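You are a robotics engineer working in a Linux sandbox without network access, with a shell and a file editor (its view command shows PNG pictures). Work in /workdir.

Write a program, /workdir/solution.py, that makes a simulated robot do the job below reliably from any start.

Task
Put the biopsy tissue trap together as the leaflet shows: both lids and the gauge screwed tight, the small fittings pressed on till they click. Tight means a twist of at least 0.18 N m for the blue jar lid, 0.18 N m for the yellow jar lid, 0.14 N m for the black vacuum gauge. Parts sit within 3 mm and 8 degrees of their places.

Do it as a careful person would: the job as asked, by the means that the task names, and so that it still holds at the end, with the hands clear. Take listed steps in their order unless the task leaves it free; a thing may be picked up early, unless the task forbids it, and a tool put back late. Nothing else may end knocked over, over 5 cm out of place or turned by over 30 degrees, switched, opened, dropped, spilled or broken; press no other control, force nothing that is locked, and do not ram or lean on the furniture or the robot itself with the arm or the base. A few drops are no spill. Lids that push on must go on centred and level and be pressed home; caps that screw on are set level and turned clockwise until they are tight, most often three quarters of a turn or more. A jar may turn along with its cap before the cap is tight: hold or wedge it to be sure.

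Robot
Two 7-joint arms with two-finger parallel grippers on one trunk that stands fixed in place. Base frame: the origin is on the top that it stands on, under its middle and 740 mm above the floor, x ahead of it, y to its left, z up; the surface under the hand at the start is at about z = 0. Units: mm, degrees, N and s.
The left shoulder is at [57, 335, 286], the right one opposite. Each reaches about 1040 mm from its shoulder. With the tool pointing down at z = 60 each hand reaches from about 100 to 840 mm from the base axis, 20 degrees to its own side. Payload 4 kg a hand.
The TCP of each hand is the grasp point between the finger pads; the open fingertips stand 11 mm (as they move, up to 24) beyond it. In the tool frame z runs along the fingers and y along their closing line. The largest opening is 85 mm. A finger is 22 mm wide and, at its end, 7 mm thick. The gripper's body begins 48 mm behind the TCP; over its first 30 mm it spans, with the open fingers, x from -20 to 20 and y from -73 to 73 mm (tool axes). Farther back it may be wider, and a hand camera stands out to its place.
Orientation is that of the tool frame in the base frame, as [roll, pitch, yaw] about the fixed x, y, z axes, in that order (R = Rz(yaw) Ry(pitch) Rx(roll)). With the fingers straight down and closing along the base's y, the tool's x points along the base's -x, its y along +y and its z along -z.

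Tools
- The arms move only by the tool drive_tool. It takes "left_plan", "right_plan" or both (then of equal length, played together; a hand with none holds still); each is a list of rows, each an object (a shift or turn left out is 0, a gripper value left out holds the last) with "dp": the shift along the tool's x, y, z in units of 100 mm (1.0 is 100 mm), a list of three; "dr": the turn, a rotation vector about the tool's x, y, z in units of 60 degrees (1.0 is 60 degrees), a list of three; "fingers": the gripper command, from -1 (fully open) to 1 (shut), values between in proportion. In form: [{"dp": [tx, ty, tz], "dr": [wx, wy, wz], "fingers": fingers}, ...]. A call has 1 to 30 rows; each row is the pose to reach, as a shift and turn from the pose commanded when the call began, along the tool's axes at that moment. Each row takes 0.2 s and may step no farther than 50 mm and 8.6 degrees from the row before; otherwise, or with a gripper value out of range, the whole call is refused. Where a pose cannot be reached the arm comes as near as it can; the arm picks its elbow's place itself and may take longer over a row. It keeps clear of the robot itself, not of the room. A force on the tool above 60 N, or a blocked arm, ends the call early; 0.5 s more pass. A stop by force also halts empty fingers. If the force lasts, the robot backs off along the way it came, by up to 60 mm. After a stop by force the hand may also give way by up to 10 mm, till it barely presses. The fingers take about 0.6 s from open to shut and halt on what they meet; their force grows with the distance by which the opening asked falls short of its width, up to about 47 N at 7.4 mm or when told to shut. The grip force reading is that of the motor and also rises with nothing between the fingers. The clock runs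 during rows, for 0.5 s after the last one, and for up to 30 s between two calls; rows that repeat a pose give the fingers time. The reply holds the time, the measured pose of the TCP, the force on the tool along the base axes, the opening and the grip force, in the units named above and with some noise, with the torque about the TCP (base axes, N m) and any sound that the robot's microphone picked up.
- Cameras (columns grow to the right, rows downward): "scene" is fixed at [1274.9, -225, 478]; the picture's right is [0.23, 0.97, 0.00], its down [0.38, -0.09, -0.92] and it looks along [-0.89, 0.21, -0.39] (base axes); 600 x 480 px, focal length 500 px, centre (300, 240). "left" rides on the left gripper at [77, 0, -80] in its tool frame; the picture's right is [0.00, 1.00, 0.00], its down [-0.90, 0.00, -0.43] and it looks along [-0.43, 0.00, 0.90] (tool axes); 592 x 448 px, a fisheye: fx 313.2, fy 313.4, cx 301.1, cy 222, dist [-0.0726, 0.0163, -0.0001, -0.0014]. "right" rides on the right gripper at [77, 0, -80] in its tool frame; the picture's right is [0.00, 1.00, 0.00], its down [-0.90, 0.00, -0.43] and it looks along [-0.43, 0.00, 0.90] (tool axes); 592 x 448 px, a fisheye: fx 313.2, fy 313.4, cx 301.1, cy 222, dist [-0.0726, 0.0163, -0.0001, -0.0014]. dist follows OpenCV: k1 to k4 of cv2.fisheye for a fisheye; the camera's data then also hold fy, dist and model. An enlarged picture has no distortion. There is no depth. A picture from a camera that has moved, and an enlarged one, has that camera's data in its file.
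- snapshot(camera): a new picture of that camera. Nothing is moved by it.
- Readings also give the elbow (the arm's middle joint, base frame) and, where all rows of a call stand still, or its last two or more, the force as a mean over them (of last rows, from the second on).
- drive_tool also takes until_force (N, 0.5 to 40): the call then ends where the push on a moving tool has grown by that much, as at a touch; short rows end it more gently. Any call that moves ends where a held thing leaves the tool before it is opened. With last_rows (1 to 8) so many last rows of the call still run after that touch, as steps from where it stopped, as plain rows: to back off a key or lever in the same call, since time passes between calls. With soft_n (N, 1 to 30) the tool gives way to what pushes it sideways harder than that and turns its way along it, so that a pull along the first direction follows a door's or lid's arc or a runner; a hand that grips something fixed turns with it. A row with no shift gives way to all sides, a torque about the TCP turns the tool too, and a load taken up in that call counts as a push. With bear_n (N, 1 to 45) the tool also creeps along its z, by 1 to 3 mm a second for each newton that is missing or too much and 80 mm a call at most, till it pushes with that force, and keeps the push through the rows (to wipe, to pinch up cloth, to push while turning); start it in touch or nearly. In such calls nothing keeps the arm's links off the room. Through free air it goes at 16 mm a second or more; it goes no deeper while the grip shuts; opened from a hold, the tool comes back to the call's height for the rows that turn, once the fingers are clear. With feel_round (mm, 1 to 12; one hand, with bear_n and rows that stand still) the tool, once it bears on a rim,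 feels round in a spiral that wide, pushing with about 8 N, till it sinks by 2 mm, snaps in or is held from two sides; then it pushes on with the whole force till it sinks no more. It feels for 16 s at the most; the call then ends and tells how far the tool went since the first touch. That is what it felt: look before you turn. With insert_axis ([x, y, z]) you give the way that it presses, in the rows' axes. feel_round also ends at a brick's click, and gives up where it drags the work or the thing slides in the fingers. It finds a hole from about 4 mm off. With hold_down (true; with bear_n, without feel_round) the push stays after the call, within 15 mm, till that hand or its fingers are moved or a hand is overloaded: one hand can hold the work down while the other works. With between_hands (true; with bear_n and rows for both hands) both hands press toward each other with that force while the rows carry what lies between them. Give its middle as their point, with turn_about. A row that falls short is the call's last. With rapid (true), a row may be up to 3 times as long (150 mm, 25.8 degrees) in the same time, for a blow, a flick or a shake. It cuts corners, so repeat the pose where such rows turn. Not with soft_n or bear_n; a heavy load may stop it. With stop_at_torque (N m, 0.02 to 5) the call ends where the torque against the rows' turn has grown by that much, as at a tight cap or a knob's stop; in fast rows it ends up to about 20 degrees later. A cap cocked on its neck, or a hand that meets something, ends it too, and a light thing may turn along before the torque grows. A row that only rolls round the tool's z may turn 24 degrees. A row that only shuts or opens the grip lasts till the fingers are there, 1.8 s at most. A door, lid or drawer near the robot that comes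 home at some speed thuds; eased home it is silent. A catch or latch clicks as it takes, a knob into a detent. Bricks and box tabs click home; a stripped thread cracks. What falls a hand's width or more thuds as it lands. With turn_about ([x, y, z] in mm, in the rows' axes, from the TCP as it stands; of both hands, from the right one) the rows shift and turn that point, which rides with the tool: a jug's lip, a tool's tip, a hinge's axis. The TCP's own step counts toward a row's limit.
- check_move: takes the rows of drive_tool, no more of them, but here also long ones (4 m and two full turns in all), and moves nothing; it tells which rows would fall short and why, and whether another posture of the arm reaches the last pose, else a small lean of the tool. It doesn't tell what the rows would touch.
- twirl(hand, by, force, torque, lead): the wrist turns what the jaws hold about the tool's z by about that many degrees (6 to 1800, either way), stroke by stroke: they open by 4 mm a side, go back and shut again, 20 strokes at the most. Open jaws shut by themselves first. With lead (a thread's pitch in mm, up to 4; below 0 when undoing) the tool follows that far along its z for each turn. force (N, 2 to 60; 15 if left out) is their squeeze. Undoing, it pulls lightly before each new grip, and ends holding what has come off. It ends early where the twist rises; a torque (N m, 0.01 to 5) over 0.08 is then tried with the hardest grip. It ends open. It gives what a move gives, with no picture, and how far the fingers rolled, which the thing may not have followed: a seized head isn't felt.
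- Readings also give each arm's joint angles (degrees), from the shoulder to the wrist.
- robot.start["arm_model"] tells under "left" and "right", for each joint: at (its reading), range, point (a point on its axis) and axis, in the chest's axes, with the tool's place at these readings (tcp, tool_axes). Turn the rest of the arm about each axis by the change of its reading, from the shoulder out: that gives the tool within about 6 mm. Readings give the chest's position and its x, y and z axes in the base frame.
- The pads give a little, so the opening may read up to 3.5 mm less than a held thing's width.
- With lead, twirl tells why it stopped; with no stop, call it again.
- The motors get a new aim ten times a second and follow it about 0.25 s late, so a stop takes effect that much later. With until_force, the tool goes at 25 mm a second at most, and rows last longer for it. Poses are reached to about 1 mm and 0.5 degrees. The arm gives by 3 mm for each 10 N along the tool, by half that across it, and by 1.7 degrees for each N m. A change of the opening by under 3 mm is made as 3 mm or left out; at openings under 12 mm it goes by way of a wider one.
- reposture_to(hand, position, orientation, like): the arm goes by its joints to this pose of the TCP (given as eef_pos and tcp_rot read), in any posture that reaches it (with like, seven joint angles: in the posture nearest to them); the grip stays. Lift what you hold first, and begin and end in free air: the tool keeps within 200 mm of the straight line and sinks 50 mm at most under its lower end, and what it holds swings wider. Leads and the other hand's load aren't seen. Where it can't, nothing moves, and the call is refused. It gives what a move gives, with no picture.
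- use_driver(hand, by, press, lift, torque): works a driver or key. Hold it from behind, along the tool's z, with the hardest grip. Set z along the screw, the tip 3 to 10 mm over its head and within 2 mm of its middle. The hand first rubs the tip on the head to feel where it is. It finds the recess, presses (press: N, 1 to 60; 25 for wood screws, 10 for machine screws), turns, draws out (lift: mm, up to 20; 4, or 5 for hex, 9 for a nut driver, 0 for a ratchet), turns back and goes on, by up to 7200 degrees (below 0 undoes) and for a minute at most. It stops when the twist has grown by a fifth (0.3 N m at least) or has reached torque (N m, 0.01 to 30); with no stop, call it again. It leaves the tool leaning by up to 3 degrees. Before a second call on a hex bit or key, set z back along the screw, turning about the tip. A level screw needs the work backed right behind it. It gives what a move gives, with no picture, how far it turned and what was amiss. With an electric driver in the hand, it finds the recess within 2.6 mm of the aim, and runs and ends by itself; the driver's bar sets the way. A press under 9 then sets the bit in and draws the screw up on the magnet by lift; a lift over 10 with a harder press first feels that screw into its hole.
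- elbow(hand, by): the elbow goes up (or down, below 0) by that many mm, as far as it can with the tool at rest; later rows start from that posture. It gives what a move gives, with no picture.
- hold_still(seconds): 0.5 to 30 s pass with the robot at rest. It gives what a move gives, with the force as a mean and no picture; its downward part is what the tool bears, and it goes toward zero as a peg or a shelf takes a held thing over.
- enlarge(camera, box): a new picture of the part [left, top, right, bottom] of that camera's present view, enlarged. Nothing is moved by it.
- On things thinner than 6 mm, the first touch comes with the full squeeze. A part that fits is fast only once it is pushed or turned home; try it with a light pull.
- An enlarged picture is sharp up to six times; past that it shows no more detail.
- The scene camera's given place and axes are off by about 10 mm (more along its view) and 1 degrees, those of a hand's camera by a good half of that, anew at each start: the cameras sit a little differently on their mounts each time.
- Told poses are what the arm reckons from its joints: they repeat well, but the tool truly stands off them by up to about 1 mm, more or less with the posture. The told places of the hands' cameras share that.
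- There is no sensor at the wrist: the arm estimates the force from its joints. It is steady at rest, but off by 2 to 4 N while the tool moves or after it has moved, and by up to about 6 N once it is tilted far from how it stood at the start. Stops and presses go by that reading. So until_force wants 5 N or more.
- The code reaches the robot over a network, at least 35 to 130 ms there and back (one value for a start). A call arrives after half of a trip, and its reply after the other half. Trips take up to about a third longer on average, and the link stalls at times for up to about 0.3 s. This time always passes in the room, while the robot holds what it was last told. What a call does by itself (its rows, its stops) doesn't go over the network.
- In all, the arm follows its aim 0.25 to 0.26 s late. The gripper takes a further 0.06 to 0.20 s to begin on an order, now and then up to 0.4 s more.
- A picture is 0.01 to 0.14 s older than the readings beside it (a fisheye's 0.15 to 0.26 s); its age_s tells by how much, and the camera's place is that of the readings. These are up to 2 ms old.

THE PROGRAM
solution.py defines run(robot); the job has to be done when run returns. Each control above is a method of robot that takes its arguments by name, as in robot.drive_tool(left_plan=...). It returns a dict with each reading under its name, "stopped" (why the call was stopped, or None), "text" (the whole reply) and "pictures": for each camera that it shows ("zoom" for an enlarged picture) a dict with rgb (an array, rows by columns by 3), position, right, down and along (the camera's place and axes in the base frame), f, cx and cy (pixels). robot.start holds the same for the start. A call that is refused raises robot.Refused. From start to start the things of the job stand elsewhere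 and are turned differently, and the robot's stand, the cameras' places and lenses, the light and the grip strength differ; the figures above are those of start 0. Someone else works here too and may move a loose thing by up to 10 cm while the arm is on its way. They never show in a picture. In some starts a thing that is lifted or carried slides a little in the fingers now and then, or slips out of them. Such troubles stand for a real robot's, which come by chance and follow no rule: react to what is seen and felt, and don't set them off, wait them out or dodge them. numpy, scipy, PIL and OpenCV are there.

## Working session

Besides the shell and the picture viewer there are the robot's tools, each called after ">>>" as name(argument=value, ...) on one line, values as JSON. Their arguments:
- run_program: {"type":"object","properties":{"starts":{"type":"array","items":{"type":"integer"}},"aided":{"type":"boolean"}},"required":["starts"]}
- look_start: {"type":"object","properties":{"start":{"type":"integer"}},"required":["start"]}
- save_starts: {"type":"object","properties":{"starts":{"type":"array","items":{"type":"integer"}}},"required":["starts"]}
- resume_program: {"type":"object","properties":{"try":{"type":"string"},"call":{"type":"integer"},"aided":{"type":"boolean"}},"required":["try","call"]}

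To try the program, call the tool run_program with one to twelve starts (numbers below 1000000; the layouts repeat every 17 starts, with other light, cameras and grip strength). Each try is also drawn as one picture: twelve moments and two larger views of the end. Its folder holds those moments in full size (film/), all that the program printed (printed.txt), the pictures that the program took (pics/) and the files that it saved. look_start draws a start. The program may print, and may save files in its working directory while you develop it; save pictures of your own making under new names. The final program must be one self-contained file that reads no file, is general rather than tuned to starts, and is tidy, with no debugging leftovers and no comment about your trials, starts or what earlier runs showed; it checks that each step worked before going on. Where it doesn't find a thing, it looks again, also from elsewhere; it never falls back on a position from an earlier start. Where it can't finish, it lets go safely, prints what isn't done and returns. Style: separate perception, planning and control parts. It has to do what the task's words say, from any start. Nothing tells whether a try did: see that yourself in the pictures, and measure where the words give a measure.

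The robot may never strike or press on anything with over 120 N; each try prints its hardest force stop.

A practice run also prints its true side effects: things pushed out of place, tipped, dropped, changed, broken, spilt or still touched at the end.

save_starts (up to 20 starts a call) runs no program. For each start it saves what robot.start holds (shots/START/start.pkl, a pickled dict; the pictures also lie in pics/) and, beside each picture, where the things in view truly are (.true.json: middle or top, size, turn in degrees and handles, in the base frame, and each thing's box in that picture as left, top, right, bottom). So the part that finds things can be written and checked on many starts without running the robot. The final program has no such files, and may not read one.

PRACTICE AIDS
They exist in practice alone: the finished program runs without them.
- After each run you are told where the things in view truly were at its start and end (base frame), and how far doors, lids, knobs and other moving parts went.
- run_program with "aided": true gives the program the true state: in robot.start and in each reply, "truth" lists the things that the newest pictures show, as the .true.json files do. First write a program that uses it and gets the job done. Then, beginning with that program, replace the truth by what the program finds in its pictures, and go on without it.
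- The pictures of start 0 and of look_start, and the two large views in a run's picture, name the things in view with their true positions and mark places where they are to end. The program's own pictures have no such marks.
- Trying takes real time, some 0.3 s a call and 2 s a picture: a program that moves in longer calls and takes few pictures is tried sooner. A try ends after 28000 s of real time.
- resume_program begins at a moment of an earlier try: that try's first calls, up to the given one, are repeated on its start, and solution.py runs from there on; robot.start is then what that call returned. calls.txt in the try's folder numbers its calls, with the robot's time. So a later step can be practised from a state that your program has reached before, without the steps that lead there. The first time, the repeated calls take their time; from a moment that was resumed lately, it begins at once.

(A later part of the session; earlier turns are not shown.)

```bash
cd /workdir; wc -l src/*; cat src/a_geometry.py src/b_models.py
```

```text
  254 src/a_geometry.py
  164 src/b_models.py
  516 src/c_perception.py
  277 src/d_planning.py
  178 src/e_control.py
 1389 total
"""Puts the biopsy tissue trap together with a two-armed robot.

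The file has five parts: geometry, models of the things, perception, planning and control,
followed by the job that ties them together. Units are mm, degrees and N throughout.
"""
from copy import copy
from dataclasses import dataclass
from functools import cached_property

import cv2
import numpy as np
from scipy.optimize import least_squares
from scipy.spatial import ConvexHull, cKDTree
from scipy.spatial.transform import Rotation


class Trouble(Exception):
    """A step did not work out; it may be tried again."""


# ======================================================================================
# Geometry
# ======================================================================================

UP = np.array([0.0, 0.0, 1.0])


def turn(x=0.0, y=0.0, z=0.0):
    """The rotation matrix of a rotation vector."""
    return Rotation.from_rotvec([x, y, z], degrees=True).as_matrix()


def turn_of(matrix):
    """The rotation vector of a rotation matrix."""
    return Rotation.from_matrix(matrix).as_rotvec(degrees=True)


def wrap(angle):
    return (angle + 180.0) % 360.0 - 180.0


def norm(vectors):
    return np.linalg.norm(vectors, axis=-1)


def unit(vectors):
    return vectors / (norm(vectors)[..., None] + 1e-12)


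def bearing(vector):
    """The direction of a vector as seen from above."""
    return np.degrees(np.arctan2(vector[1], vector[0]))


def heading(angle):
    """The level unit vector with that bearing."""
    return turn(z=angle)[:, 0]


def lattice(*axes):
    """All combinations of the values on the axes, one per row."""
    return np.stack(np.meshgrid(*axes, indexing="ij"), -1).reshape(-1, len(axes)).astype(float)


def spread(low, high, step):
    """The middles of equal pieces, at most a step long, that fill an interval."""
    count = max(1, int(np.ceil((high - low) / step)))
    return low + (high - low) * (np.arange(count) + 0.5) / count


class Pose:
    """A rigid placement with rotation R and position p; `@` applies it to poses or points."""

    def __init__(self, R=None, p=(0, 0, 0)):
        self.R = np.eye(3) if R is None else np.array(R, float)
        self.p = np.array(p, float)

    def __matmul__(self, other):
        if isinstance(other, Pose):
            return Pose(self.R @ other.R, self.R @ other.p + self.p)
        return np.asarray(other, float) @ self.R.T + self.p

    @property
    def inverse(self):
        return Pose(self.R.T, -self.R.T @ self.p)

    @property
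    def axis(self):
        return self.R[:, 2]

    @property
    def tilt(self):
        """The angle between the z axis and the vertical."""
        return np.degrees(np.arccos(np.clip(self.R[2, 2], -1, 1)))

    def shifted(self, shift):
        return Pose(self.R, self.p + shift)

    def raised(self, height):
        return self.shifted(height * UP)

    def turned(self, rotation, about):
        """This pose, turned about a point of the outer frame."""
        return Pose(rotation @ self.R, about + rotation @ (self.p - about))

    def nudged(self, change, about=(0, 0, 0)):
        """This pose after a shift and a turn (six numbers) in its own axes."""
        return self @ Pose().turned(turn(*change[3:]), np.array(about, float)).shifted(change[:3])


class Lathe:
    """A solid of revolution; its profile lists (radius, height, colour of the next stretch)."""

    GRAIN = 0.1

    def __init__(self, profile, pose=Pose(), clear=False, smooth=()):
        self.profile = np.array([corner[:2] for corner in profile], float)
        self.colours = [corner[2] if len(corner) > 2 else None for corner in profile]
        self.pose, self.clear = pose, clear
        self.creases = [corner for k, corner in enumerate(self.profile)
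                        if corner[0] > 0 and k not in smooth]

    def stretches(self):
        return zip(self.profile, self.profile[1:], self.colours)

    @staticmethod
    def _swept(radius, height, angle):
        return np.stack(np.broadcast_arrays(
            radius * np.cos(angle), radius * np.sin(angle), height), -1)

    def outline(self, eye, step):
        """Points on the creases and silhouettes seen from the eye, and their directions."""
        eye = self.pose.inverse @ eye
        points, tangents = [np.zeros((0, 3))], [np.zeros((0, 3))]
        for radius, height in self.creases:
            angles = spread(0, 2 * np.pi, min(step / radius, 0.8))
            points.append(self._swept(radius, height, angles))
            tangents.append(self._swept(1, 0, angles + np.pi / 2))
        for (r0, z0), (r1, z1), _ in self.stretches():
            if z1 - z0 < 1.5:
                continue
            slope = (r1 - r0) / (z1 - z0)
            cosine = (r0 + slope * (eye[2] - z0)) / (norm(eye[:2]) + 1e-9)
            heights = spread(z0, z1, step)
            for side in (-1, 1) if abs(cosine) < 1 else ():
                angle = np.arctan2(eye[1], eye[0]) + side * np.arccos(cosine)
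                points.append(self._swept(r0 + slope * (heights - z0), heights, angle))
                tangents.append(self._swept(slope + 0 * heights, 1, angle))
        return self.pose @ np.vstack(points), np.vstack(tangents) @ self.pose.R.T

    def skin(self, step):
        """Patches of surface points, each with its normals and its colour."""
        for start, end, colour in self.stretches():
            along = unit(end - start)
            for way in spread(0, norm(end - start), step):
                radius, height = start + way * along
                angles = spread(0, 2 * np.pi, step / max(radius, 1))
                yield (self.pose @ self._swept(radius, height, angles),
                       self._swept(along[1], -along[0], angles) @ self.pose.R.T, colour)

    @cached_property
    def _section(self):
        corners = np.vstack([self.profile, self.profile[[-1, 0]] * [0, 1] - [1, 0]])
        corners = np.round((corners - [0, self.profile[:, 1].min() - 1]) / self.GRAIN)
        section = np.zeros(corners.max(0)[::-1].astype(int) + 5, np.uint8)
        cv2.fillPoly(section, [corners.astype(np.int32)], 1)
        return cv2.erode(section, np.ones((3, 3))) > 0

    def blocks(self, points, eye):
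        """Whether this solid lies between each point and the eye."""
        if self.clear:
            return np.zeros(len(points), bool)
        points, eye = self.pose.inverse @ points, self.pose.inverse @ eye
        rays, size = unit(eye - points), norm(self.profile).max()
        first = np.maximum(-(points * rays).sum(1, keepdims=True) - size, 0)
        ways = first + np.r_[np.arange(0.4, 4, 0.5), np.arange(4, 2 * size, 1.8)]
        probes = points[:, None] + rays[:, None] * ways[..., None]
        rows = (probes[..., 2] - self.profile[:, 1].min() + 1) / self.GRAIN + 0.5
        columns = np.hypot(probes[..., 0], probes[..., 1]) / self.GRAIN + 0.5
        height, width = self._section.shape
        return self._section[np.clip(rows, 0, height - 1).astype(int),
                             np.minimum(columns, width - 1).astype(int)].any(1)


class Block:
    """A cuboid, given by its extent along each of its axes."""

    def __init__(self, x, y, z, colour=None, pose=Pose()):
        self.low, self.high = np.sort(np.array([x, y, z], float)).T
        self.colour, self.pose = colour, pose

    def _grid(self, step, spanned, ends):
        return lattice(*[spread(self.low[k], self.high[k], step) if k in spanned else ends(k)
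                         for k in range(3)])

    def outline(self, eye, step):
        edges = [self._grid(step, [k], lambda j: [self.low[j], self.high[j]]) for k in range(3)]
        tangents = np.repeat(self.pose.R.T, [len(edge) for edge in edges], axis=0)
        return self.pose @ np.vstack(edges), tangents

    def skin(self, step):
        for k in range(3):
            for side, end in ((-1, self.low[k]), (1, self.high[k])):
                face = self._grid(step, {0, 1, 2} - {k}, lambda _: [end])
                yield self.pose @ face, face * 0 + side * self.pose.R[:, k], self.colour

    def blocks(self, points, eye):
        points, eye = self.pose.inverse @ points, self.pose.inverse @ eye
        rays = eye - points + 1e-9
        near, far = (self.low + 0.1 - points) / rays, (self.high - 0.1 - points) / rays
        return (np.maximum(np.minimum(near, far).max(-1), 0)
                < np.minimum(np.maximum(near, far).min(-1), 1))


class Shape:
    """A rigid thing made of lathes and blocks. `grain` is the spacing of its sample points."""

    def __init__(self, *solids, grain=2.5):
        self.solids, self.grain = solids, grain
        patches = [patch for solid in solids for patch in solid.skin(grain)]
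        self.points = np.vstack([patch[0] for patch in patches])
        self.normals = np.vstack([patch[1] for patch in patches])
        self.colours = np.concatenate([[patch[2] or ""] * len(patch[0]) for patch in patches])
        self.middle = (self.points.min(0) + self.points.max(0)) / 2
        self.height = self.points[:, 2].max()
        self.radius = norm(self.points - self.middle).max()

    @cached_property
    def box(self):
        return Block(*zip(self.points.min(0), self.points.max(0)))

    def solids_at(self, pose):
        """Copies of its solids, moved by a pose."""
        solids = [copy(solid) for solid in self.solids]
        for solid in solids:
            solid.pose = pose @ solid.pose
        return solids

    def blocks(self, points, eye):
        return np.any([solid.blocks(points, eye) for solid in self.solids], axis=0)

    def outline(self, eye, step):
        """The edge points that the shape does not hide itself, and their directions."""
        points, tangents = map(np.vstack, zip(*[s.outline(eye, step) for s in self.solids]))
        shown = ~self.blocks(points, eye)
        return points[shown], tangents[shown]

    def coloured_spots(self, eye, count=90):
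        """Some surface points of known colour that face the eye, and their colours."""
        facing = (unit(eye - self.points) * self.normals).sum(1) > 0.35
        chosen = np.flatnonzero(facing & (self.colours != ""))
        chosen = chosen[::max(1, len(chosen) // count)]
        chosen = chosen[~self.blocks(self.points[chosen], eye)]
        return self.points[chosen], self.colours[chosen]


# ======================================================================================
# Models of the things
# ======================================================================================

TRAY_HALF = np.array([110.0, 140.0])
TRAY_FLOOR, TRAY_RIM = 4.0, 12.0
STUD_Y, STUD_TOP, BAR_TOP = -46.0, 31.0, 22.0
BLUE_X, YELLOW_X, RING_Y = -42.0, 42.0, 30.0
BARB_X, GAUGE_X, KNOB_X, SILENCER_X = -78.0, -30.0, 30.0, 76.0


def socket(radius, colour):
    """The start of a profile: the underside of a fitting, with its bore."""
    return [(0, 9), (4.2, 9), (4.2, 0, colour), (radius, 0, colour)]


def spigot(foot, top, colour, radius=4.0):
    """The end of a profile: a pin with a bevelled tip."""
    return [(radius, foot, colour), (radius, top - 1, colour), (radius - 1, top, colour), (0, top)]


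def jar_shape(radius, height):
    wall = [(0, 0), (radius, 0), (radius, height), (radius - 3.3, height)]
    stripes = [Lathe([(radius, z)], clear=True) for z in (21.7, 29.7, 39.0)]
    return Shape(Lathe(wall, clear=True), *stripes, grain=3.0)


def cup_shape(radius, inside, height, colour):
    return Shape(Lathe([(0, 0, colour), (radius, 0), (radius, height - 8, colour),
                        (radius, height, colour), (inside, height, colour),
                        (inside, height - 15), (inside, 3), (0, 3)], smooth=(2, 5)), grain=3.0)


def lid_shape(radius, colour):
    return Shape(Lathe([(0, 18), (radius - 2.7, 18), (radius - 2.7, 0, colour), (radius, 0, colour),
                        (radius, 20.5, colour), (radius - 1.5, 22, colour)]
                       + spigot(22, 31, colour)))


def pipe_shape():
    def tube(start, end):
        along = np.subtract(end, start).astype(float)
        lean = turn(x=-np.degrees(np.arctan2(along[1], along[2])))
        return Lathe([(0, 0), (6, 0, "grey"), (6, norm(along)), (0, norm(along))],
                     Pose(lean, start), smooth=(1, 2))

    solids = [tube((0, -35, 34), (0, 35, 34))]
    for side in (-1, 1):
        solids += [Lathe(socket(8.5, "grey") + [(8.5, 16, "grey"), (6, 16), (0, 16)],
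                         Pose(p=(0, 42 * side, 0))),
                   tube((0, 42 * side, 16), (0, 42 * side, 28)),
                   tube((0, 41 * side, 29), (0, 37 * side, 33))]
    return Shape(*solids)


def stand_shape():
    solids = [Block((-100, 100), (-66, 66), (0, 6)), Block((-94, 94), (-59.3, -32.8), (6, BAR_TOP))]
    for x, outside, colour in ((BLUE_X, 29.95, "blue"), (YELLOW_X, 24.9, "yellow")):
        inside = outside - 4.38
        solids.append(Lathe([(inside, 6), (outside, 6, colour), (outside, 22, colour),
                             (inside + 1.5, 22, colour), (inside, 20.5, colour), (inside, 6)],
                            Pose(p=(x, RING_Y, 0)), smooth=(5,)))
    for x, radius in ((BARB_X, 4), (GAUGE_X, 3), (KNOB_X, 4), (SILENCER_X, 4)):
        solids.append(Lathe(spigot(BAR_TOP, STUD_TOP, None, radius), Pose(p=(x, STUD_Y, 0))))
    return Shape(*solids, grain=3.0)


STAND = stand_shape()
TRAY = Shape(*[Block((side * 107, side * 110), (-128, 128), (3, TRAY_RIM)) for side in (-1, 1)],
             *[Block((-98, 98), (side * 137, side * 140), (3, TRAY_RIM)) for side in (-1, 1)],
             *[Block((-9, 9), (0, 3), (3, TRAY_RIM), pose=Pose(turn(z=-45 * a * b), (103 * a, 133 * b, 0)))
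               for a in (-1, 1) for b in (-1, 1)], grain=4.0)
SHOULDER = np.array([60.0, 330.0, 285.8])
# The robot's own mast and the two columns that carry its arms.
TRUNK = Shape(Lathe([(47, 0), (47, 47), (40, 50), (32, 84)]), Block((-95, 66), (-25, 25), (84, 105)),
              Block((-60, 14), (-13, 13), (105, 500)),
              *[Lathe([(47, 0), (47, 330), (0, 330)], Pose(p=SHOULDER * [1, side, 0]))
                for side in (-1, 1)], grain=6.0)
TRUNK_SCREENS = [Block((-95, 66), (-40, 40), (0, 105)), Block((-60, 14), (-13, 13), (105, 500)),
                 Block((13, 107), (283, 377), (0, 400)), Block((13, 107), (-283, -377), (0, 400))]
LEAFLET = Shape(Block((-210, 210), (-96, 96), (0, 3)),
                Block((-210, 210), (0, 4), (0, 300), "grey", Pose(turn(x=-30), (0, -96, 5))),
                grain=6.0)


@dataclass(eq=False)
class Part:
    """A part of the trap and how it is mounted."""

    name: str
    shape: Shape
    colour: str          # what to look for first; "" for glass and mirror metal
    seat: tuple          # its foot on the finished trap, in the stand's frame
    joint: str           # "drop", "screw" or "press"
    entry: float         # the height of the rim or pin that its foot has to pass
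    width: float         # between the fingers
    tips: float          # how far over its foot the fingertips hold it
    waist: float         # where along its axis it is held while it lies
    carrier: str = ""    # the part that it sits in or on, if not the stand itself
    round: bool = True   # whether it looks the same from all sides
    travel: float = 0.0  # how far its thread draws it down
    turns: float = 0.0   # the turns that this takes

    @cached_property
    def core(self):
        """A point within the part."""
        return np.array([0, 0, self.shape.height / 2 if self.round else self.waist])

    @cached_property
    def rests(self):
        """The poses in which it can rest on a level top at height 0, its core over the origin."""
        tilts = [0.0, 90.0]
        if self.round:
            profile = self.shape.solids[0].profile
            section = np.vstack([profile, profile * [-1, 1]])
            hull = ConvexHull(section)
            tilts = []
            for ends, (across, along, _) in zip(section[hull.simplices], hull.equations):
                span = np.sort((ends - self.core[1:]) @ [-along, across])
                if across > -1e-6 and span[1] - span[0] > 7 and span[0] < 3 and span[1] > -6:
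                    tilts.append(np.degrees(np.arctan2(abs(across), -along)))
        poses = [Pose(turn(y=tilt)) @ Pose(p=-self.core) for tilt in sorted(tilts)]
        return [pose.raised(-(pose @ self.shape.points)[:, 2].min()) for pose in poses]


BLUE, YELLOW = (BLUE_X, RING_Y), (YELLOW_X, RING_Y)
PARTS = {part.name: part for part in (
    Part("collecting jar", jar_shape(25, 70), "", (*BLUE, 6), "drop", 22, 50, 44, 45),
    Part("overflow jar", jar_shape(20, 56), "", (*YELLOW, 6), "drop", 22, 40, 32, 35),
    Part("tissue basket", cup_shape(21, 18.6, 75, "green"), "green", (*BLUE, 10), "drop",
         76, 42, 62, 50, "collecting jar"),
    Part("float cage", cup_shape(16, 13.3, 61, "grey"), "grey", (*YELLOW, 10), "drop",
         62, 32, 48, 40, "overflow jar"),
    Part("float", Shape(Lathe([(0, 0, "orange"), (10, 0, "orange"), (12, 2, "orange"),
                               (12, 25, "orange"), (9, 28, "orange"), (0, 28)])),
         "orange", (*YELLOW, 14), "drop", 71, 24, 17, 16, "float cage"),
    Part("blue lid", lid_shape(28, "blue"), "blue", (*BLUE, 67.7), "screw",
         76, 56, 6, 13, "collecting jar", travel=6.3, turns=1.5),
    Part("yellow lid", lid_shape(23, "yellow"), "yellow", (*YELLOW, 53.7), "screw",
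         62, 46, 6, 13, "overflow jar", travel=6.3, turns=1.5),
    Part("check valve", Shape(Lathe(socket(9, "purple") + [(9, 21.2, "purple"), (8.2, 22, "purple")]
                                    + spigot(22, 33, "purple")), grain=2.0),
         "purple", (*BLUE, 90), "press", 99, 18, 7, 12, "blue lid"),
    Part("air filter", Shape(Lathe(socket(9, "grey") + [
        (9, 14, "grey"), (16, 14, "grey"), (18, 16), (18, 18, "green"), (18, 22), (18, 24, "grey"),
        (16, 26, "grey"), (9, 26, "grey"), (9, 36, "grey")] + spigot(36, 47, "grey"))),
         "grey", (*YELLOW, 76), "press", 85, 36, 12, 20, "yellow lid"),
    Part("link pipe", pipe_shape(), "grey", (0, RING_Y, 112), "drop",
         123, 12, 26, 34, round=False),
    Part("vacuum gauge", Shape(Lathe(socket(10, None) + [
        (10, 13), (19, 13, "black"), (19, 24.6), (17.2, 26, "grey"), (0, 26)])),
         "grey", (GAUGE_X, STUD_Y, BAR_TOP), "screw", STUD_TOP, 38, 11, 19, travel=3.0, turns=3.0),
    Part("hose barb", Shape(Lathe(socket(9, None) + [
        (9, 13), (8.2, 14), (3.8, 14), (3.8, 22.5), (5.6, 22.5), (3.8, 32), (0, 32)]), grain=2.0),
         "", (BARB_X, STUD_Y, BAR_TOP), "press", STUD_TOP, 18, 3, 9),
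    Part("regulator knob", Shape(Lathe(socket(13, "red") + [(13, 17, "red"), (12, 18, "red"),
                                                            (0, 18)])),
         "red", (KNOB_X, STUD_Y, BAR_TOP), "press", STUD_TOP, 26, 5, 10),
    Part("silencer", Shape(Lathe(socket(9, "brass") + [
        (9, 12), (7.6, 12, "brass"), (7.5, 26, "brass"), (5.5, 28, "brass"), (0, 28)]), grain=2.0),
         "brass", (SILENCER_X, STUD_Y, BAR_TOP), "press", STUD_TOP, 18, 3, 11),
)}
```

```bash
cd /workdir; cat src/c_perception.py
```

```text
# ======================================================================================
# Perception
# ======================================================================================

SURE, LIKELY = 0.5, 0.25  # scores of a match that needs no rival, and of one worth believing
TABLE_RGB = np.array([136.0, 170.0, 158.0])
# Ranges of hue and of saturation, once the table's colour is balanced to TABLE_RGB.
HUES = {"red": (-18, 11, 0.35, 1), "orange": (11, 33, 0.4, 1), "brass": (31, 70, 0.4, 1),
        "yellow": (38, 66, 0.35, 1), "green": (90, 162, 0.42, 1), "tray": (168, 200, 0.36, 1),
        "blue": (204, 245, 0.28, 1), "purple": (248, 305, 0.28, 1), "table": (95, 190, 0.1, 0.36)}


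def sample(image, pixels):
    """The image's values at an array of (column, row) pairs; zero outside the image."""
    flat = pixels.reshape(-1, 2).astype(np.float32)
    padded = np.pad(flat, ((0, 256 - len(flat) % 256), (0, 0))).reshape(-1, 256, 2)
    values = cv2.remap(image, padded, None, cv2.INTER_LINEAR).reshape(-1, *image.shape[2:])
    return values[:len(flat)].reshape(pixels.shape[:-1] + image.shape[2:])


class Camera:
    """What has been learnt about a hand's camera: the error of its mount and its colour gain."""

    def __init__(self):
        self.mount, self.gain = Pose(), np.ones(3)

    def balance(self, pictures):
        """Sets the gain from the commonest pale green in the pictures, which is the table."""
        rgb = np.vstack([cv2.blur(p.rgb, (5, 5))[::6, ::6].reshape(-1, 3) for p in pictures]) + 1.0
        red, blue = np.log(rgb[:, [0, 2]] / rgb[:, [1]]).T
        pale_green = (np.abs(red + blue + 0.32) < 0.2) & (red > -0.6)
        if pale_green.mean() > 0.02:
            self.gain = TABLE_RGB / np.median(rgb[pale_green], axis=0)


class Picture:
    """A picture with its camera's geometry. `screens` are (solid, pose) pairs in its way."""

    def __init__(self, data, camera, screens=()):
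        left, _, right = np.linalg.svd(np.transpose([data["right"], data["down"], data["along"]]))
        self.told = Pose(left @ right, data["position"])
        self.rgb, self.camera = np.asarray(data["rgb"]), camera
        self.screens = list(screens) + [(block, Pose()) for block in TRUNK_SCREENS]
        self.focal = np.array([data["f"], data.get("fy", data["f"])], float)
        self.centre = np.array([data["cx"], data["cy"]]) - 0.5
        self.bend = np.r_[1.0, data["dist"]][::-1] if data.get("model") == "fisheye" else None
        self._cache = {}

    @property
    def pose(self):
        return self.told @ self.camera.mount

    def pixels(self, local):
        """The pixels at which points of the camera's frame appear."""
        if self.bend is None:
            return self.centre + self.focal * local[..., :2] / np.maximum(local[..., 2:], 1.0)
        off_axis = np.hypot(local[..., 0], local[..., 1])[..., None] + 1e-9
        angle = np.arctan2(off_axis, local[..., 2:])
        bent = angle * np.polyval(self.bend, angle ** 2)
        return self.centre + self.focal * bent * local[..., :2] / off_axis

    def project(self, points):
        return self.pixels(self.pose.inverse @ points)

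    def scale(self, point):
        """Pixels per mm at a point."""
        return self.focal[0] / norm(point - self.pose.p)

    def sees(self, points):
        local = self.pose.inverse @ points
        pixels = self.pixels(local)
        seen = ((pixels > 2) & (pixels < np.array(self.rgb.shape[1::-1]) - 3)).all(-1)
        seen &= local[:, 2] > 0.6 * norm(local)
        for solid, pose in self.screens:
            if seen.any():
                seen[seen] = ~solid.blocks(pose.inverse @ points[seen], pose.inverse @ self.pose.p)
        return seen

    def _kept(self, key, make):
        if key not in self._cache:
            self._cache[key] = make()
        return self._cache[key]

    def colour(self, name):
        """A mask, 0 or 255, of the pixels with that colour; for "", of those among curved edges."""
        def make():
            if not name:
                field = self._edge_field(0) * (norm(self._edge_field(0)) > 0.3)[..., None]
                mixed = (cv2.GaussianBlur(norm(field), (0, 0), 9)
                         - norm(cv2.GaussianBlur(field, (0, 0), 9)))
                return np.uint8(255 * np.clip(mixed / 0.2, 0, 1))
            rgb = cv2.GaussianBlur(self.rgb.astype(np.float32), (0, 0), 0.8)
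            rgb *= (self.camera.gain / 255).astype(np.float32)
            hue, saturation, value = cv2.split(cv2.cvtColor(rgb, cv2.COLOR_RGB2HSV))
            greenish = 1 - (rgb[..., 0] + rgb[..., 2]) / (2 * rgb[..., 1] + 1e-3) > 0.07
            if name == "other":
                mask = (self.colour("table") | self.colour("tray")) == 0
            elif name == "grey":
                mask = ~greenish & (saturation < 0.27) & (value > 0.2)
            elif name == "black":
                mask = value < 0.25
            else:
                low, high, palest, deepest = HUES[name]
                mask = ((hue - low) % 360 < high - low) & (value > 0.08)
                mask &= (saturation >= palest) & (saturation <= deepest)
                mask &= greenish | (name != "table")
            return np.uint8(255) * mask
        return self._kept(name, make)

    def _soft(self, level):
        """The smoothed picture, halved in size `level` times."""
        if level:
            return self._kept(level, lambda: cv2.pyrDown(self._soft(level - 1)))
        return self._kept(0, lambda: cv2.GaussianBlur(
            np.sqrt(self.rgb.astype(np.float32) / 255), (0, 0), 0.9))

    def _edge_field(self, level):
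        """Per pixel, the doubled angle of the edge as a vector no longer than one."""
        def make():
            gx, gy = (cv2.Sobel(self._soft(level), cv2.CV_32F, *order, scale=1 / 8)
                      for order in ((1, 0), (0, 1)))
            xx, xy, yy = ((a * b).sum(-1) for a, b in ((gx, gx), (gx, gy), (gy, gy)))
            return np.dstack([xx - yy, 2 * xy]) / (xx + yy + np.float32(0.011 ** 2))[..., None]
        return self._kept(("edges", level), make)

    def edge_agreement(self, pixels, normals, tolerance):
        """From -1 to 1: whether edges with these normals pass within `tolerance` pixels."""
        level = int(np.clip(np.round(np.log2(tolerance / 1.3)), 0, 4))
        doubled = np.c_[normals[:, 0] ** 2 - normals[:, 1] ** 2, 2 * normals.prod(1)]
        return (sample(self._edge_field(level), pixels / 2 ** level) * doubled).sum(-1)

    def nearest_edges(self, pixels, normals, reach):
        """How far along each normal the likeliest edge lies, and how clear it is (0 to 1)."""
        level = int(np.clip(np.floor(np.log2(reach / 4.0)), 0, 3))
        reach = max(reach / 2 ** level, 2.0)
        ways = np.arange(-np.ceil(reach) - 1, np.ceil(reach) + 1.01, 0.5)
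        line = sample(self._soft(level),
                      pixels[:, None] / 2 ** level + normals[:, None] * ways[:, None])
        slope, ways = norm(line[:, 2:] - line[:, :-2]), ways[2:-2]
        before, here, after = slope[:, :-2], slope[:, 1:-1], slope[:, 2:]
        merit = ((here > before) & (here >= after)) * here / (here + 0.02)
        merit *= np.exp(-0.5 * (ways / (0.8 * reach)) ** 2)
        best = np.arange(len(merit)), merit.argmax(1)
        before, here, after = before[best], here[best], after[best]
        curve = np.minimum(before - 2 * here + after, -1e-6)
        way = ways[best[1]] + np.clip(0.25 * (before - after) / curve, -0.25, 0.25)
        return way * 2 ** level, (merit[best] > 0) * here ** 2 / (here ** 2 + 0.012 ** 2)


def seen_outline(shape, pose, picture, step):
    """The visible edge points of a shape, their normals in the picture, and the share in view."""
    points, tangents = shape.outline(pose.inverse @ picture.pose.p, step)
    seen = picture.sees(pose @ points)
    points, tangents = points[seen], tangents[seen]
    run = picture.project(pose @ (points + 0.1 * tangents)) - picture.project(pose @ points)
    return points, unit(run[:, ::-1] * [-1, 1]), seen.mean() if len(seen) else 0.0


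def in_view(shape, pose, pictures):
    """The pictures that show a fair part of the shape, the best first."""
    probes = pose @ shape.points[::max(1, len(shape.points) // 24)]
    shares = [picture.sees(probes).mean() for picture in pictures]
    ranks = sorted(range(len(pictures)), key=lambda k: -shares[k] * pictures[k].scale(probes[0]))
    return [pictures[k] for k in ranks if shares[k] > 0.2]


def match(shape, pose, pictures, tolerance, shifts=np.zeros((1, 3))):
    """For each shift of the pose: how well edges and colours agree with the shape, up to 1."""
    total, weight = np.zeros(len(shifts)), 1e-6
    for picture in pictures:
        points, normals, share = seen_outline(shape, pose, picture, 1.4 * shape.grain)
        if len(points) < 8:
            continue
        pixels = picture.project((pose @ points) + shifts[:, None])
        score = picture.edge_agreement(pixels, normals, tolerance * picture.scale(pose.p)).mean(1)
        spots, colours = shape.coloured_spots(pose.inverse @ picture.pose.p)
        seen = picture.sees(pose @ spots)
        if seen.sum() >= 5:
            pixels, colours = picture.project((pose @ spots[seen]) + shifts[:, None]), colours[seen]
            right = sum(sample(picture.colour(name), pixels[:, colours == name]).sum(1)
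                        for name in set(colours)) / (255.0 * len(colours))
            score *= right
        total, weight = total + share * score, weight + share
    odds = 0.75 if pose.tilt > 135 else 1.0
    return odds * total / max(weight, 0.3)


def refine(shape, pose, pictures, slack, reaches=(2.5, 1.8, 1.2, 0.8, 0.5), axes=np.eye(3)):
    """The pose at which the shape's edges fall on those of the pictures.

    `slack` tells how far it may be from the given one: three shifts and three turns, along and
    about the given axes. Edges are sought within each of `reaches` in turn.
    """
    pivot = Pose(axes, pose @ shape.middle)
    within, x, stiffness = pivot.inverse @ pose, np.zeros(6), 1.0 / np.square(slack)
    for reach in reaches:
        slopes, gaps, weights = [], [], []
        probes = [pivot.nudged(x + 0.01 * probe) @ within for probe in np.eye(6)]
        for picture in pictures:
            points, normals, share = seen_outline(shape, pose, picture, 0.5 * shape.grain)
            if len(points) < 8:
                continue
            scale, pixels = picture.scale(pivot.p), picture.project(pose @ points)
            gap, clarity = picture.nearest_edges(pixels, normals, reach * scale)
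            moved = np.array([picture.project(probe @ points) for probe in probes]) - pixels
            slopes.append((moved * normals).sum(-1).T / (0.01 * scale))
            gaps.append(gap / scale)
            weights.append(clarity * 60 * share / len(points) / (0.15 ** 2 + (0.6 / scale) ** 2))
        if not gaps:
            break
        slopes, gaps, weights = map(np.concatenate, (slopes, gaps, weights))
        change = np.zeros(6)
        for _ in range(8):
            trust = weights / (1 + ((slopes @ change - gaps) / max(0.15, reach / 2.5)) ** 2) ** 2
            change = np.linalg.solve((slopes.T * trust) @ slopes + np.diag(stiffness),
                                     (slopes.T * trust) @ gaps - stiffness * x)
        x = x + change
        pose = pivot.nudged(x) @ within
    return pose


def sweep(shape, poses, pictures, reach, step, keep=3):
    """Tries each pose shifted level by up to `reach`; gives the best few as (score, pose)."""
    ways = np.arange(-(reach // step), reach // step + 1) * step
    shifts, found = lattice(ways, ways, [0]), []
    for pose in poses:
        scores = match(shape, pose, pictures, 0.6 * step, shifts)
        found.append((scores.max(), pose.shifted(shifts[scores.argmax()])))
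    return sorted(found, key=lambda entry: -entry[0])[:keep]


def spun(pose, place, angles):
    """The pose turned about the vertical by each angle, then moved from the origin to the place."""
    return [Pose(turn(z=angle), place) @ pose for angle in angles]


class Plan:
    """A grid of cells over the space in front of the robot, as seen from above."""

    CELL = 4.0
    cells = lattice(np.arange(-160, 1000, CELL), np.arange(-700, 700, CELL))
    size = (290, 350)

    @classmethod
    def at(cls, grid, places):
        """The values of a map at some places."""
        index = np.round((places[..., :2] - cls.cells[0]) / cls.CELL).astype(int)
        return grid[tuple(np.moveaxis(np.clip(index, 0, np.array(cls.size) - 1), -1, 0))]

    @classmethod
    def share(cls, pictures, colours, height, within=None):
        """Per cell, the share of the pictures that show one of the colours at that height.

        With a mask `within`, only its cells count, and only as seen against its other cells.
        """
        within = np.ones(cls.size, bool) if within is None else within
        points = np.c_[cls.cells[within.ravel()], np.full(within.sum(), height)]
        votes, views = np.zeros(len(points)), np.zeros(len(points))
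        for picture in pictures:
            eye = picture.pose.p
            seen = cls.at(within, eye + (points - eye) * eye[2] / (eye[2] - height))
            seen[seen] = picture.sees(points[seen])
            pixels = picture.project(points[seen])
            votes[seen] += sum(sample(picture.colour(name), pixels) / 255.0 for name in colours)
            views += seen
        shares = np.zeros(cls.size, np.float32)
        shares[within] = votes / np.maximum(views, 1)
        return shares

    @classmethod
    def peaks(cls, heat, blur, apart, count):
        """The hottest places of a map, at least `apart` from each other."""
        heat, places = cv2.GaussianBlur(heat, (0, 0), blur / cls.CELL), []
        heat = (heat * (heat >= 0.9 * cv2.dilate(heat, np.ones((5, 5))))).ravel()
        least = max(0.25 * heat.max(), 0.03)
        while len(places) < count and heat.max() > least:
            places.append(cls.cells[heat.argmax()])
            heat[np.abs(cls.cells - places[-1]).max(1) < apart] = 0
        return places

    @classmethod
    def grown(cls, mask, margin):
        return cv2.distanceTransform((~mask).astype(np.uint8), cv2.DIST_L2, 3) <= margin / cls.CELL

    @classmethod
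    def patches(cls, mask):
        """The connected patches of a mask as arrays of cell places, the largest first."""
        count, labels = cv2.connectedComponents(mask.astype(np.uint8))
        return sorted((cls.cells[labels.ravel() == k] for k in range(1, count)), key=len)[::-1]

    @classmethod
    def under(cls, points, margin=0.0):
        """The cells within a margin of the convex outline of some points."""
        sides = ConvexHull(np.asarray(points)[:, :2]).equations
        return (cls.cells @ sides[:, :2].T + sides[:, 2] < margin).all(1).reshape(cls.size)


def level_slack(shift, twist, height=0.05):
    """The slack of a thing that stands on a level top."""
    return [shift, shift, height, 0.02, 0.02, twist]


def best_of(shape, guesses, pictures, slack, reaches, tolerance):
    """Refines each (score, pose) guess and gives the best as (score, pose)."""
    results = [(0.0, None)]
    for _, guess in guesses:
        views = in_view(shape, guess, pictures)[:5]
        pose = refine(shape, guess, views, slack, reaches)
        results.append((match(shape, pose, views, tolerance)[0], pose))
    return max(results, key=lambda result: result[0])


def track(shape, pose, pictures, reach, twist, step=3.0):
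    """Finds a large, level thing within a shift of `reach` and a turn of `twist` from a pose."""
    pictures, middle = in_view(shape, pose, pictures)[:5], pose @ shape.middle
    stride = np.degrees(1.5 * step / shape.radius)
    poses = [pose.turned(turn(z=angle), middle) for angle in spread(-twist, twist, stride)]
    return best_of(shape, sweep(shape, poses, pictures, reach, step, 2), pictures,
                   level_slack(5, 3), step * np.array([1.6, 1.2, 0.8, 0.5, 0.3]), step / 3)


def find_stand(pictures):
    """Finds the empty stand by its blue and its yellow ring; gives (score, pose)."""
    def rings(colour, radius):
        ways = np.arange(-10, 11) * Plan.CELL
        hoop = np.exp(-((np.hypot(ways, ways[:, None]) - radius) / 5) ** 2)
        heat = cv2.filter2D(Plan.share(pictures, [colour], 18), -1, hoop / hoop.sum())
        return Plan.peaks(heat, 2, 40, 4)

    results, yellows = [(0.0, None)], rings("yellow", 22.5)
    for blue in rings("blue", 27.5):
        for yellow in yellows:
            if abs(norm(yellow - blue) - (YELLOW_X - BLUE_X)) < 14:
                between = Pose(turn(z=bearing(yellow - blue)), (*(blue + yellow) / 2, 0))
                results.append(track(STAND, between @ Pose(p=(0, -RING_Y, 0)), pictures, 9, 8))
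    return max(results, key=lambda result: result[0])


def calibrate(camera, pictures, stand, stand_slack):
    """Corrects the camera's mount so that its pictures agree on the stand; gives the stand."""
    marks, sightings = lattice([-80, 80], [-50, 50], [0, 25]), []
    for picture in in_view(STAND, stand, pictures):
        rough = sweep(STAND, [stand], [picture], 24, 3.0)[0][1]
        pose = refine(STAND, rough, [picture], [5, 5, 12, 1.5, 1.5, 2], (6, 4, 3, 2, 1.2, 0.8, 0.5))
        seen = marks[picture.sees(pose @ marks)]
        if match(STAND, pose, [picture], 1.0)[0] > 0.5 and len(seen) >= 4:
            sightings.append((picture, seen, picture.project(pose @ seen)))
    if not sightings:
        return stand
    slack = np.r_[6, 6, 6, 0.7, 0.7, 0.7, level_slack(stand_slack, stand_slack / 2)]

    def misfit(x):
        gaps = [picture.pixels(picture.told.nudged(x[:6]).inverse @ stand.nudged(x[6:]) @ seen)
                - pixels for picture, seen, pixels in sightings]
        return np.concatenate([*[gap.ravel() for gap in gaps], x / slack])

    x = least_squares(misfit, np.zeros(12), loss="soft_l1").x
    camera.mount = Pose().nudged(x[:6])
    return stand.nudged(x[6:])


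def find_table(pictures):
    """The corners of the table's top, as far as the pictures show it."""
    top = (Plan.share(pictures, ["table", "tray"], 0) > 0.4).astype(np.uint8)
    patches = Plan.patches(cv2.morphologyEx(top, cv2.MORPH_OPEN, np.ones((5, 5))))
    cells = np.vstack([patch for patch in patches if len(patch) > 2500] or [Plan.cells])
    return cells[ConvexHull(cells).vertices]


def find_bulk(pictures):
    """The cells that are off the table or covered by something larger than any part."""
    covered = (Plan.share(pictures, ["table", "tray"], 0) < 0.3).astype(np.uint8)
    bulk = cv2.morphologyEx(covered, cv2.MORPH_OPEN, cv2.getStructuringElement(
        cv2.MORPH_ELLIPSE, (21, 21)))
    for _ in range(12):
        bulk = cv2.dilate(bulk, cv2.getStructuringElement(cv2.MORPH_CROSS, (3, 3))) & covered
    return bulk > 0


def find_trays(pictures, table):
    teal = (Plan.share(pictures, ["tray"], TRAY_FLOOR, table) > 0.45).astype(np.uint8)
    trays = []
    for patch in Plan.patches(cv2.morphologyEx(teal, cv2.MORPH_OPEN, np.ones((4, 4)))):
        if len(patch) * Plan.CELL ** 2 > TRAY_HALF.prod() * 1.5:
            middle, (width, length), angle = cv2.minAreaRect(patch.astype(np.float32))
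            guess = Pose(turn(z=angle + 90 * (width > length)), (*middle, 0))
            trays.append(track(TRAY, guess, pictures, 9, 3)[1])
    return trays


def find_leaflet(pictures, within):
    """Finds the leaflet, a large grey thing on the table; gives (score, pose)."""
    heat = (Plan.share(pictures, ["table", "tray"], 0, within) < 0.1) & within
    guesses = []
    for place in Plan.peaks(heat.astype(np.float32), 70, 150, 2):
        poses = spun(Pose(), (*place, 0), np.arange(0, 360, 5))
        guesses += sweep(LEAFLET, poses, in_view(LEAFLET, poses[0], pictures)[:5], 70, 14.0)
    results = [track(LEAFLET, guess, pictures, 16, 4, step=4.0)
               for _, guess in sorted(guesses, key=lambda entry: -entry[0])[:3]]
    return max(results + [(0.0, None)], key=lambda result: result[0])


def headings_of(part, rest):
    """The turns about the vertical that have to be tried for a part in that rest."""
    if part.round and abs(rest.axis[2]) > 0.99:
        return [0.0]
    full = 180 if rest.tilt < 1 else 360
    return spread(0, full, np.degrees(8.0 / part.shape.radius))


def resting(part, guesses, pictures):
    """The best of some guesses at a loose part, refined; gives (score, pose)."""
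    slack = [4, 4, 0.5, 0.1, 0.1, 10] if part.round else [4, 4, 1.5, 2, 2, 5]
    return best_of(part.shape, sorted(guesses, key=lambda entry: -entry[0])[:4], pictures, slack,
                   (3, 2.2, 1.5, 1, 0.7, 0.5), 1.0)


def part_among(part, pictures, places_for, floor):
    """Tries the part in each of its rests at the places that places_for(rest) gives."""
    results = [(0.0, None)]
    for rests in (part.rests[:1], part.rests[1:]):
        guesses = []
        for rest in rests:
            for place in places_for(rest):
                poses = spun(rest, (*place[:2], floor(place)), headings_of(part, rest))
                views = in_view(part.shape, poses[0], pictures)[:3]
                guesses += sweep(part.shape, poses, views, max(12, 0.4 * part.shape.radius), 3.0, 2)
        results.append(resting(part, guesses, pictures))
        if results[-1][0] > SURE:
            break
    return max(results, key=lambda result: result[0])


def find_part(part, pictures, within, floor):
    """Finds a loose part in some cells of the plan; floor(place) is the height that it lies at."""
    def places_for(rest):
        heat = Plan.share(pictures, [part.colour], (rest @ part.core)[2] + 2, within)
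        return Plan.peaks(heat, min(0.35 * part.shape.radius, 12), 16, 20)

    return part_among(part, pictures, places_for, floor)


class Scene:
    """What is known about the things on the table."""

    def __init__(self):
        self.table = np.ones(Plan.size, bool)
        self.heap = np.zeros(Plan.size, bool)  # cells under bulky things of unknown shape
        self.trays, self.stand, self.leaflet = [], None, None
        self.loose = {}    # name: pose in the base frame
        self.mounted = {}  # name: pose in the stand's frame

    def read_furniture(self, pictures):
        """Finds the table, the trays, the leaflet and other bulky things."""
        self.table, self.leaflet = Plan.under(find_table(pictures), -3), None
        self.heap = np.zeros(Plan.size, bool)
        self.trays = [tray for tray in find_trays(pictures, self.table) if tray]
        score, leaflet = find_leaflet(pictures, self.open_cells())
        self.leaflet = leaflet if score > LIKELY else None
        for picture in pictures:
            picture.screens += self.screens()
        covered = Plan.share(pictures, ["other"], 0) > 0.7
        self.heap = find_bulk(pictures) & covered & ~Plan.grown(~self.open_cells(), 10)

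    def read_part(self, part, pictures, near=None):
        """Looks for a loose part in the pictures, all over or near a place; True if it is found."""
        self.loose.pop(part.name, None)
        within = self.open_cells(stand_too=near is not None)
        if near is not None:
            within &= (norm(Plan.cells - near[:2]) < 230).reshape(Plan.size)
        score, pose = find_part(part, pictures, within, self.floor)
        if score > LIKELY:
            self.loose[part.name] = pose
        return score > LIKELY

    def screens(self):
        return [(LEAFLET.solids[1], self.leaflet)] if self.leaflet else []

    def floor(self, place):
        """The height of what a thing at that place stands on."""
        tops = [(tray, TRAY_HALF, TRAY_FLOOR) for tray in self.trays] + [(self.stand, (100, 66), 6)]
        return max(height * (np.abs(pose.inverse @ [*place[:2], 0])[:2] < half).all()
                   for pose, half, height in tops)

    def open_cells(self, stand_too=False):
        """The cells of the table that nothing known stands on."""
        taken = Plan.grown(self.heap, 5) | (norm(Plan.cells) < 50).reshape(Plan.size)
        for side in (-1, 1):
            taken |= (norm(Plan.cells - SHOULDER[:2] * [1, side]) < 52).reshape(Plan.size)
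        for shape, pose in self.things(without=["trays", "trunk"] + ["stand"] * stand_too):
            taken |= Plan.under(pose @ shape.points, 3)
        return self.table & ~taken

    def things(self, without=()):
        """All known things as (shape, pose), but for those named."""
        named = [("trunk", TRUNK, Pose()), ("stand", STAND, self.stand),
                 ("leaflet", LEAFLET, self.leaflet)]
        named += [("trays", TRAY, tray) for tray in self.trays]
        named += [(name, PARTS[name].shape, pose) for name, pose in self.loose.items()]
        named += [(name, PARTS[name].shape, self.stand @ pose) for name, pose in self.mounted.items()]
        return [(shape, pose) for name, shape, pose in named if pose and name not in without]

    def points(self, without=()):
        """Points all over the known things; bulky things of unknown shape count as mounds."""
        inward = cv2.distanceTransform((self.heap | ~self.table).astype(np.uint8), cv2.DIST_L2, 3)
        cells, tops = Plan.cells[self.heap.ravel()], 15 + 2 * Plan.CELL * inward[self.heap]
        mound = [np.c_[cells, share * np.minimum(tops, 130)] for share in (0.3, 0.65, 1.0)]
        return np.vstack(mound + [pose @ shape.points for shape, pose in self.things(without)])

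    def assembly(self):
        """The stand with all that is mounted on it, as one shape."""
        solids = [solid for name, pose in self.mounted.items()
                  for solid in PARTS[name].shape.solids_at(pose)]
        return Shape(*STAND.solids, *solids, grain=STAND.grain)
```

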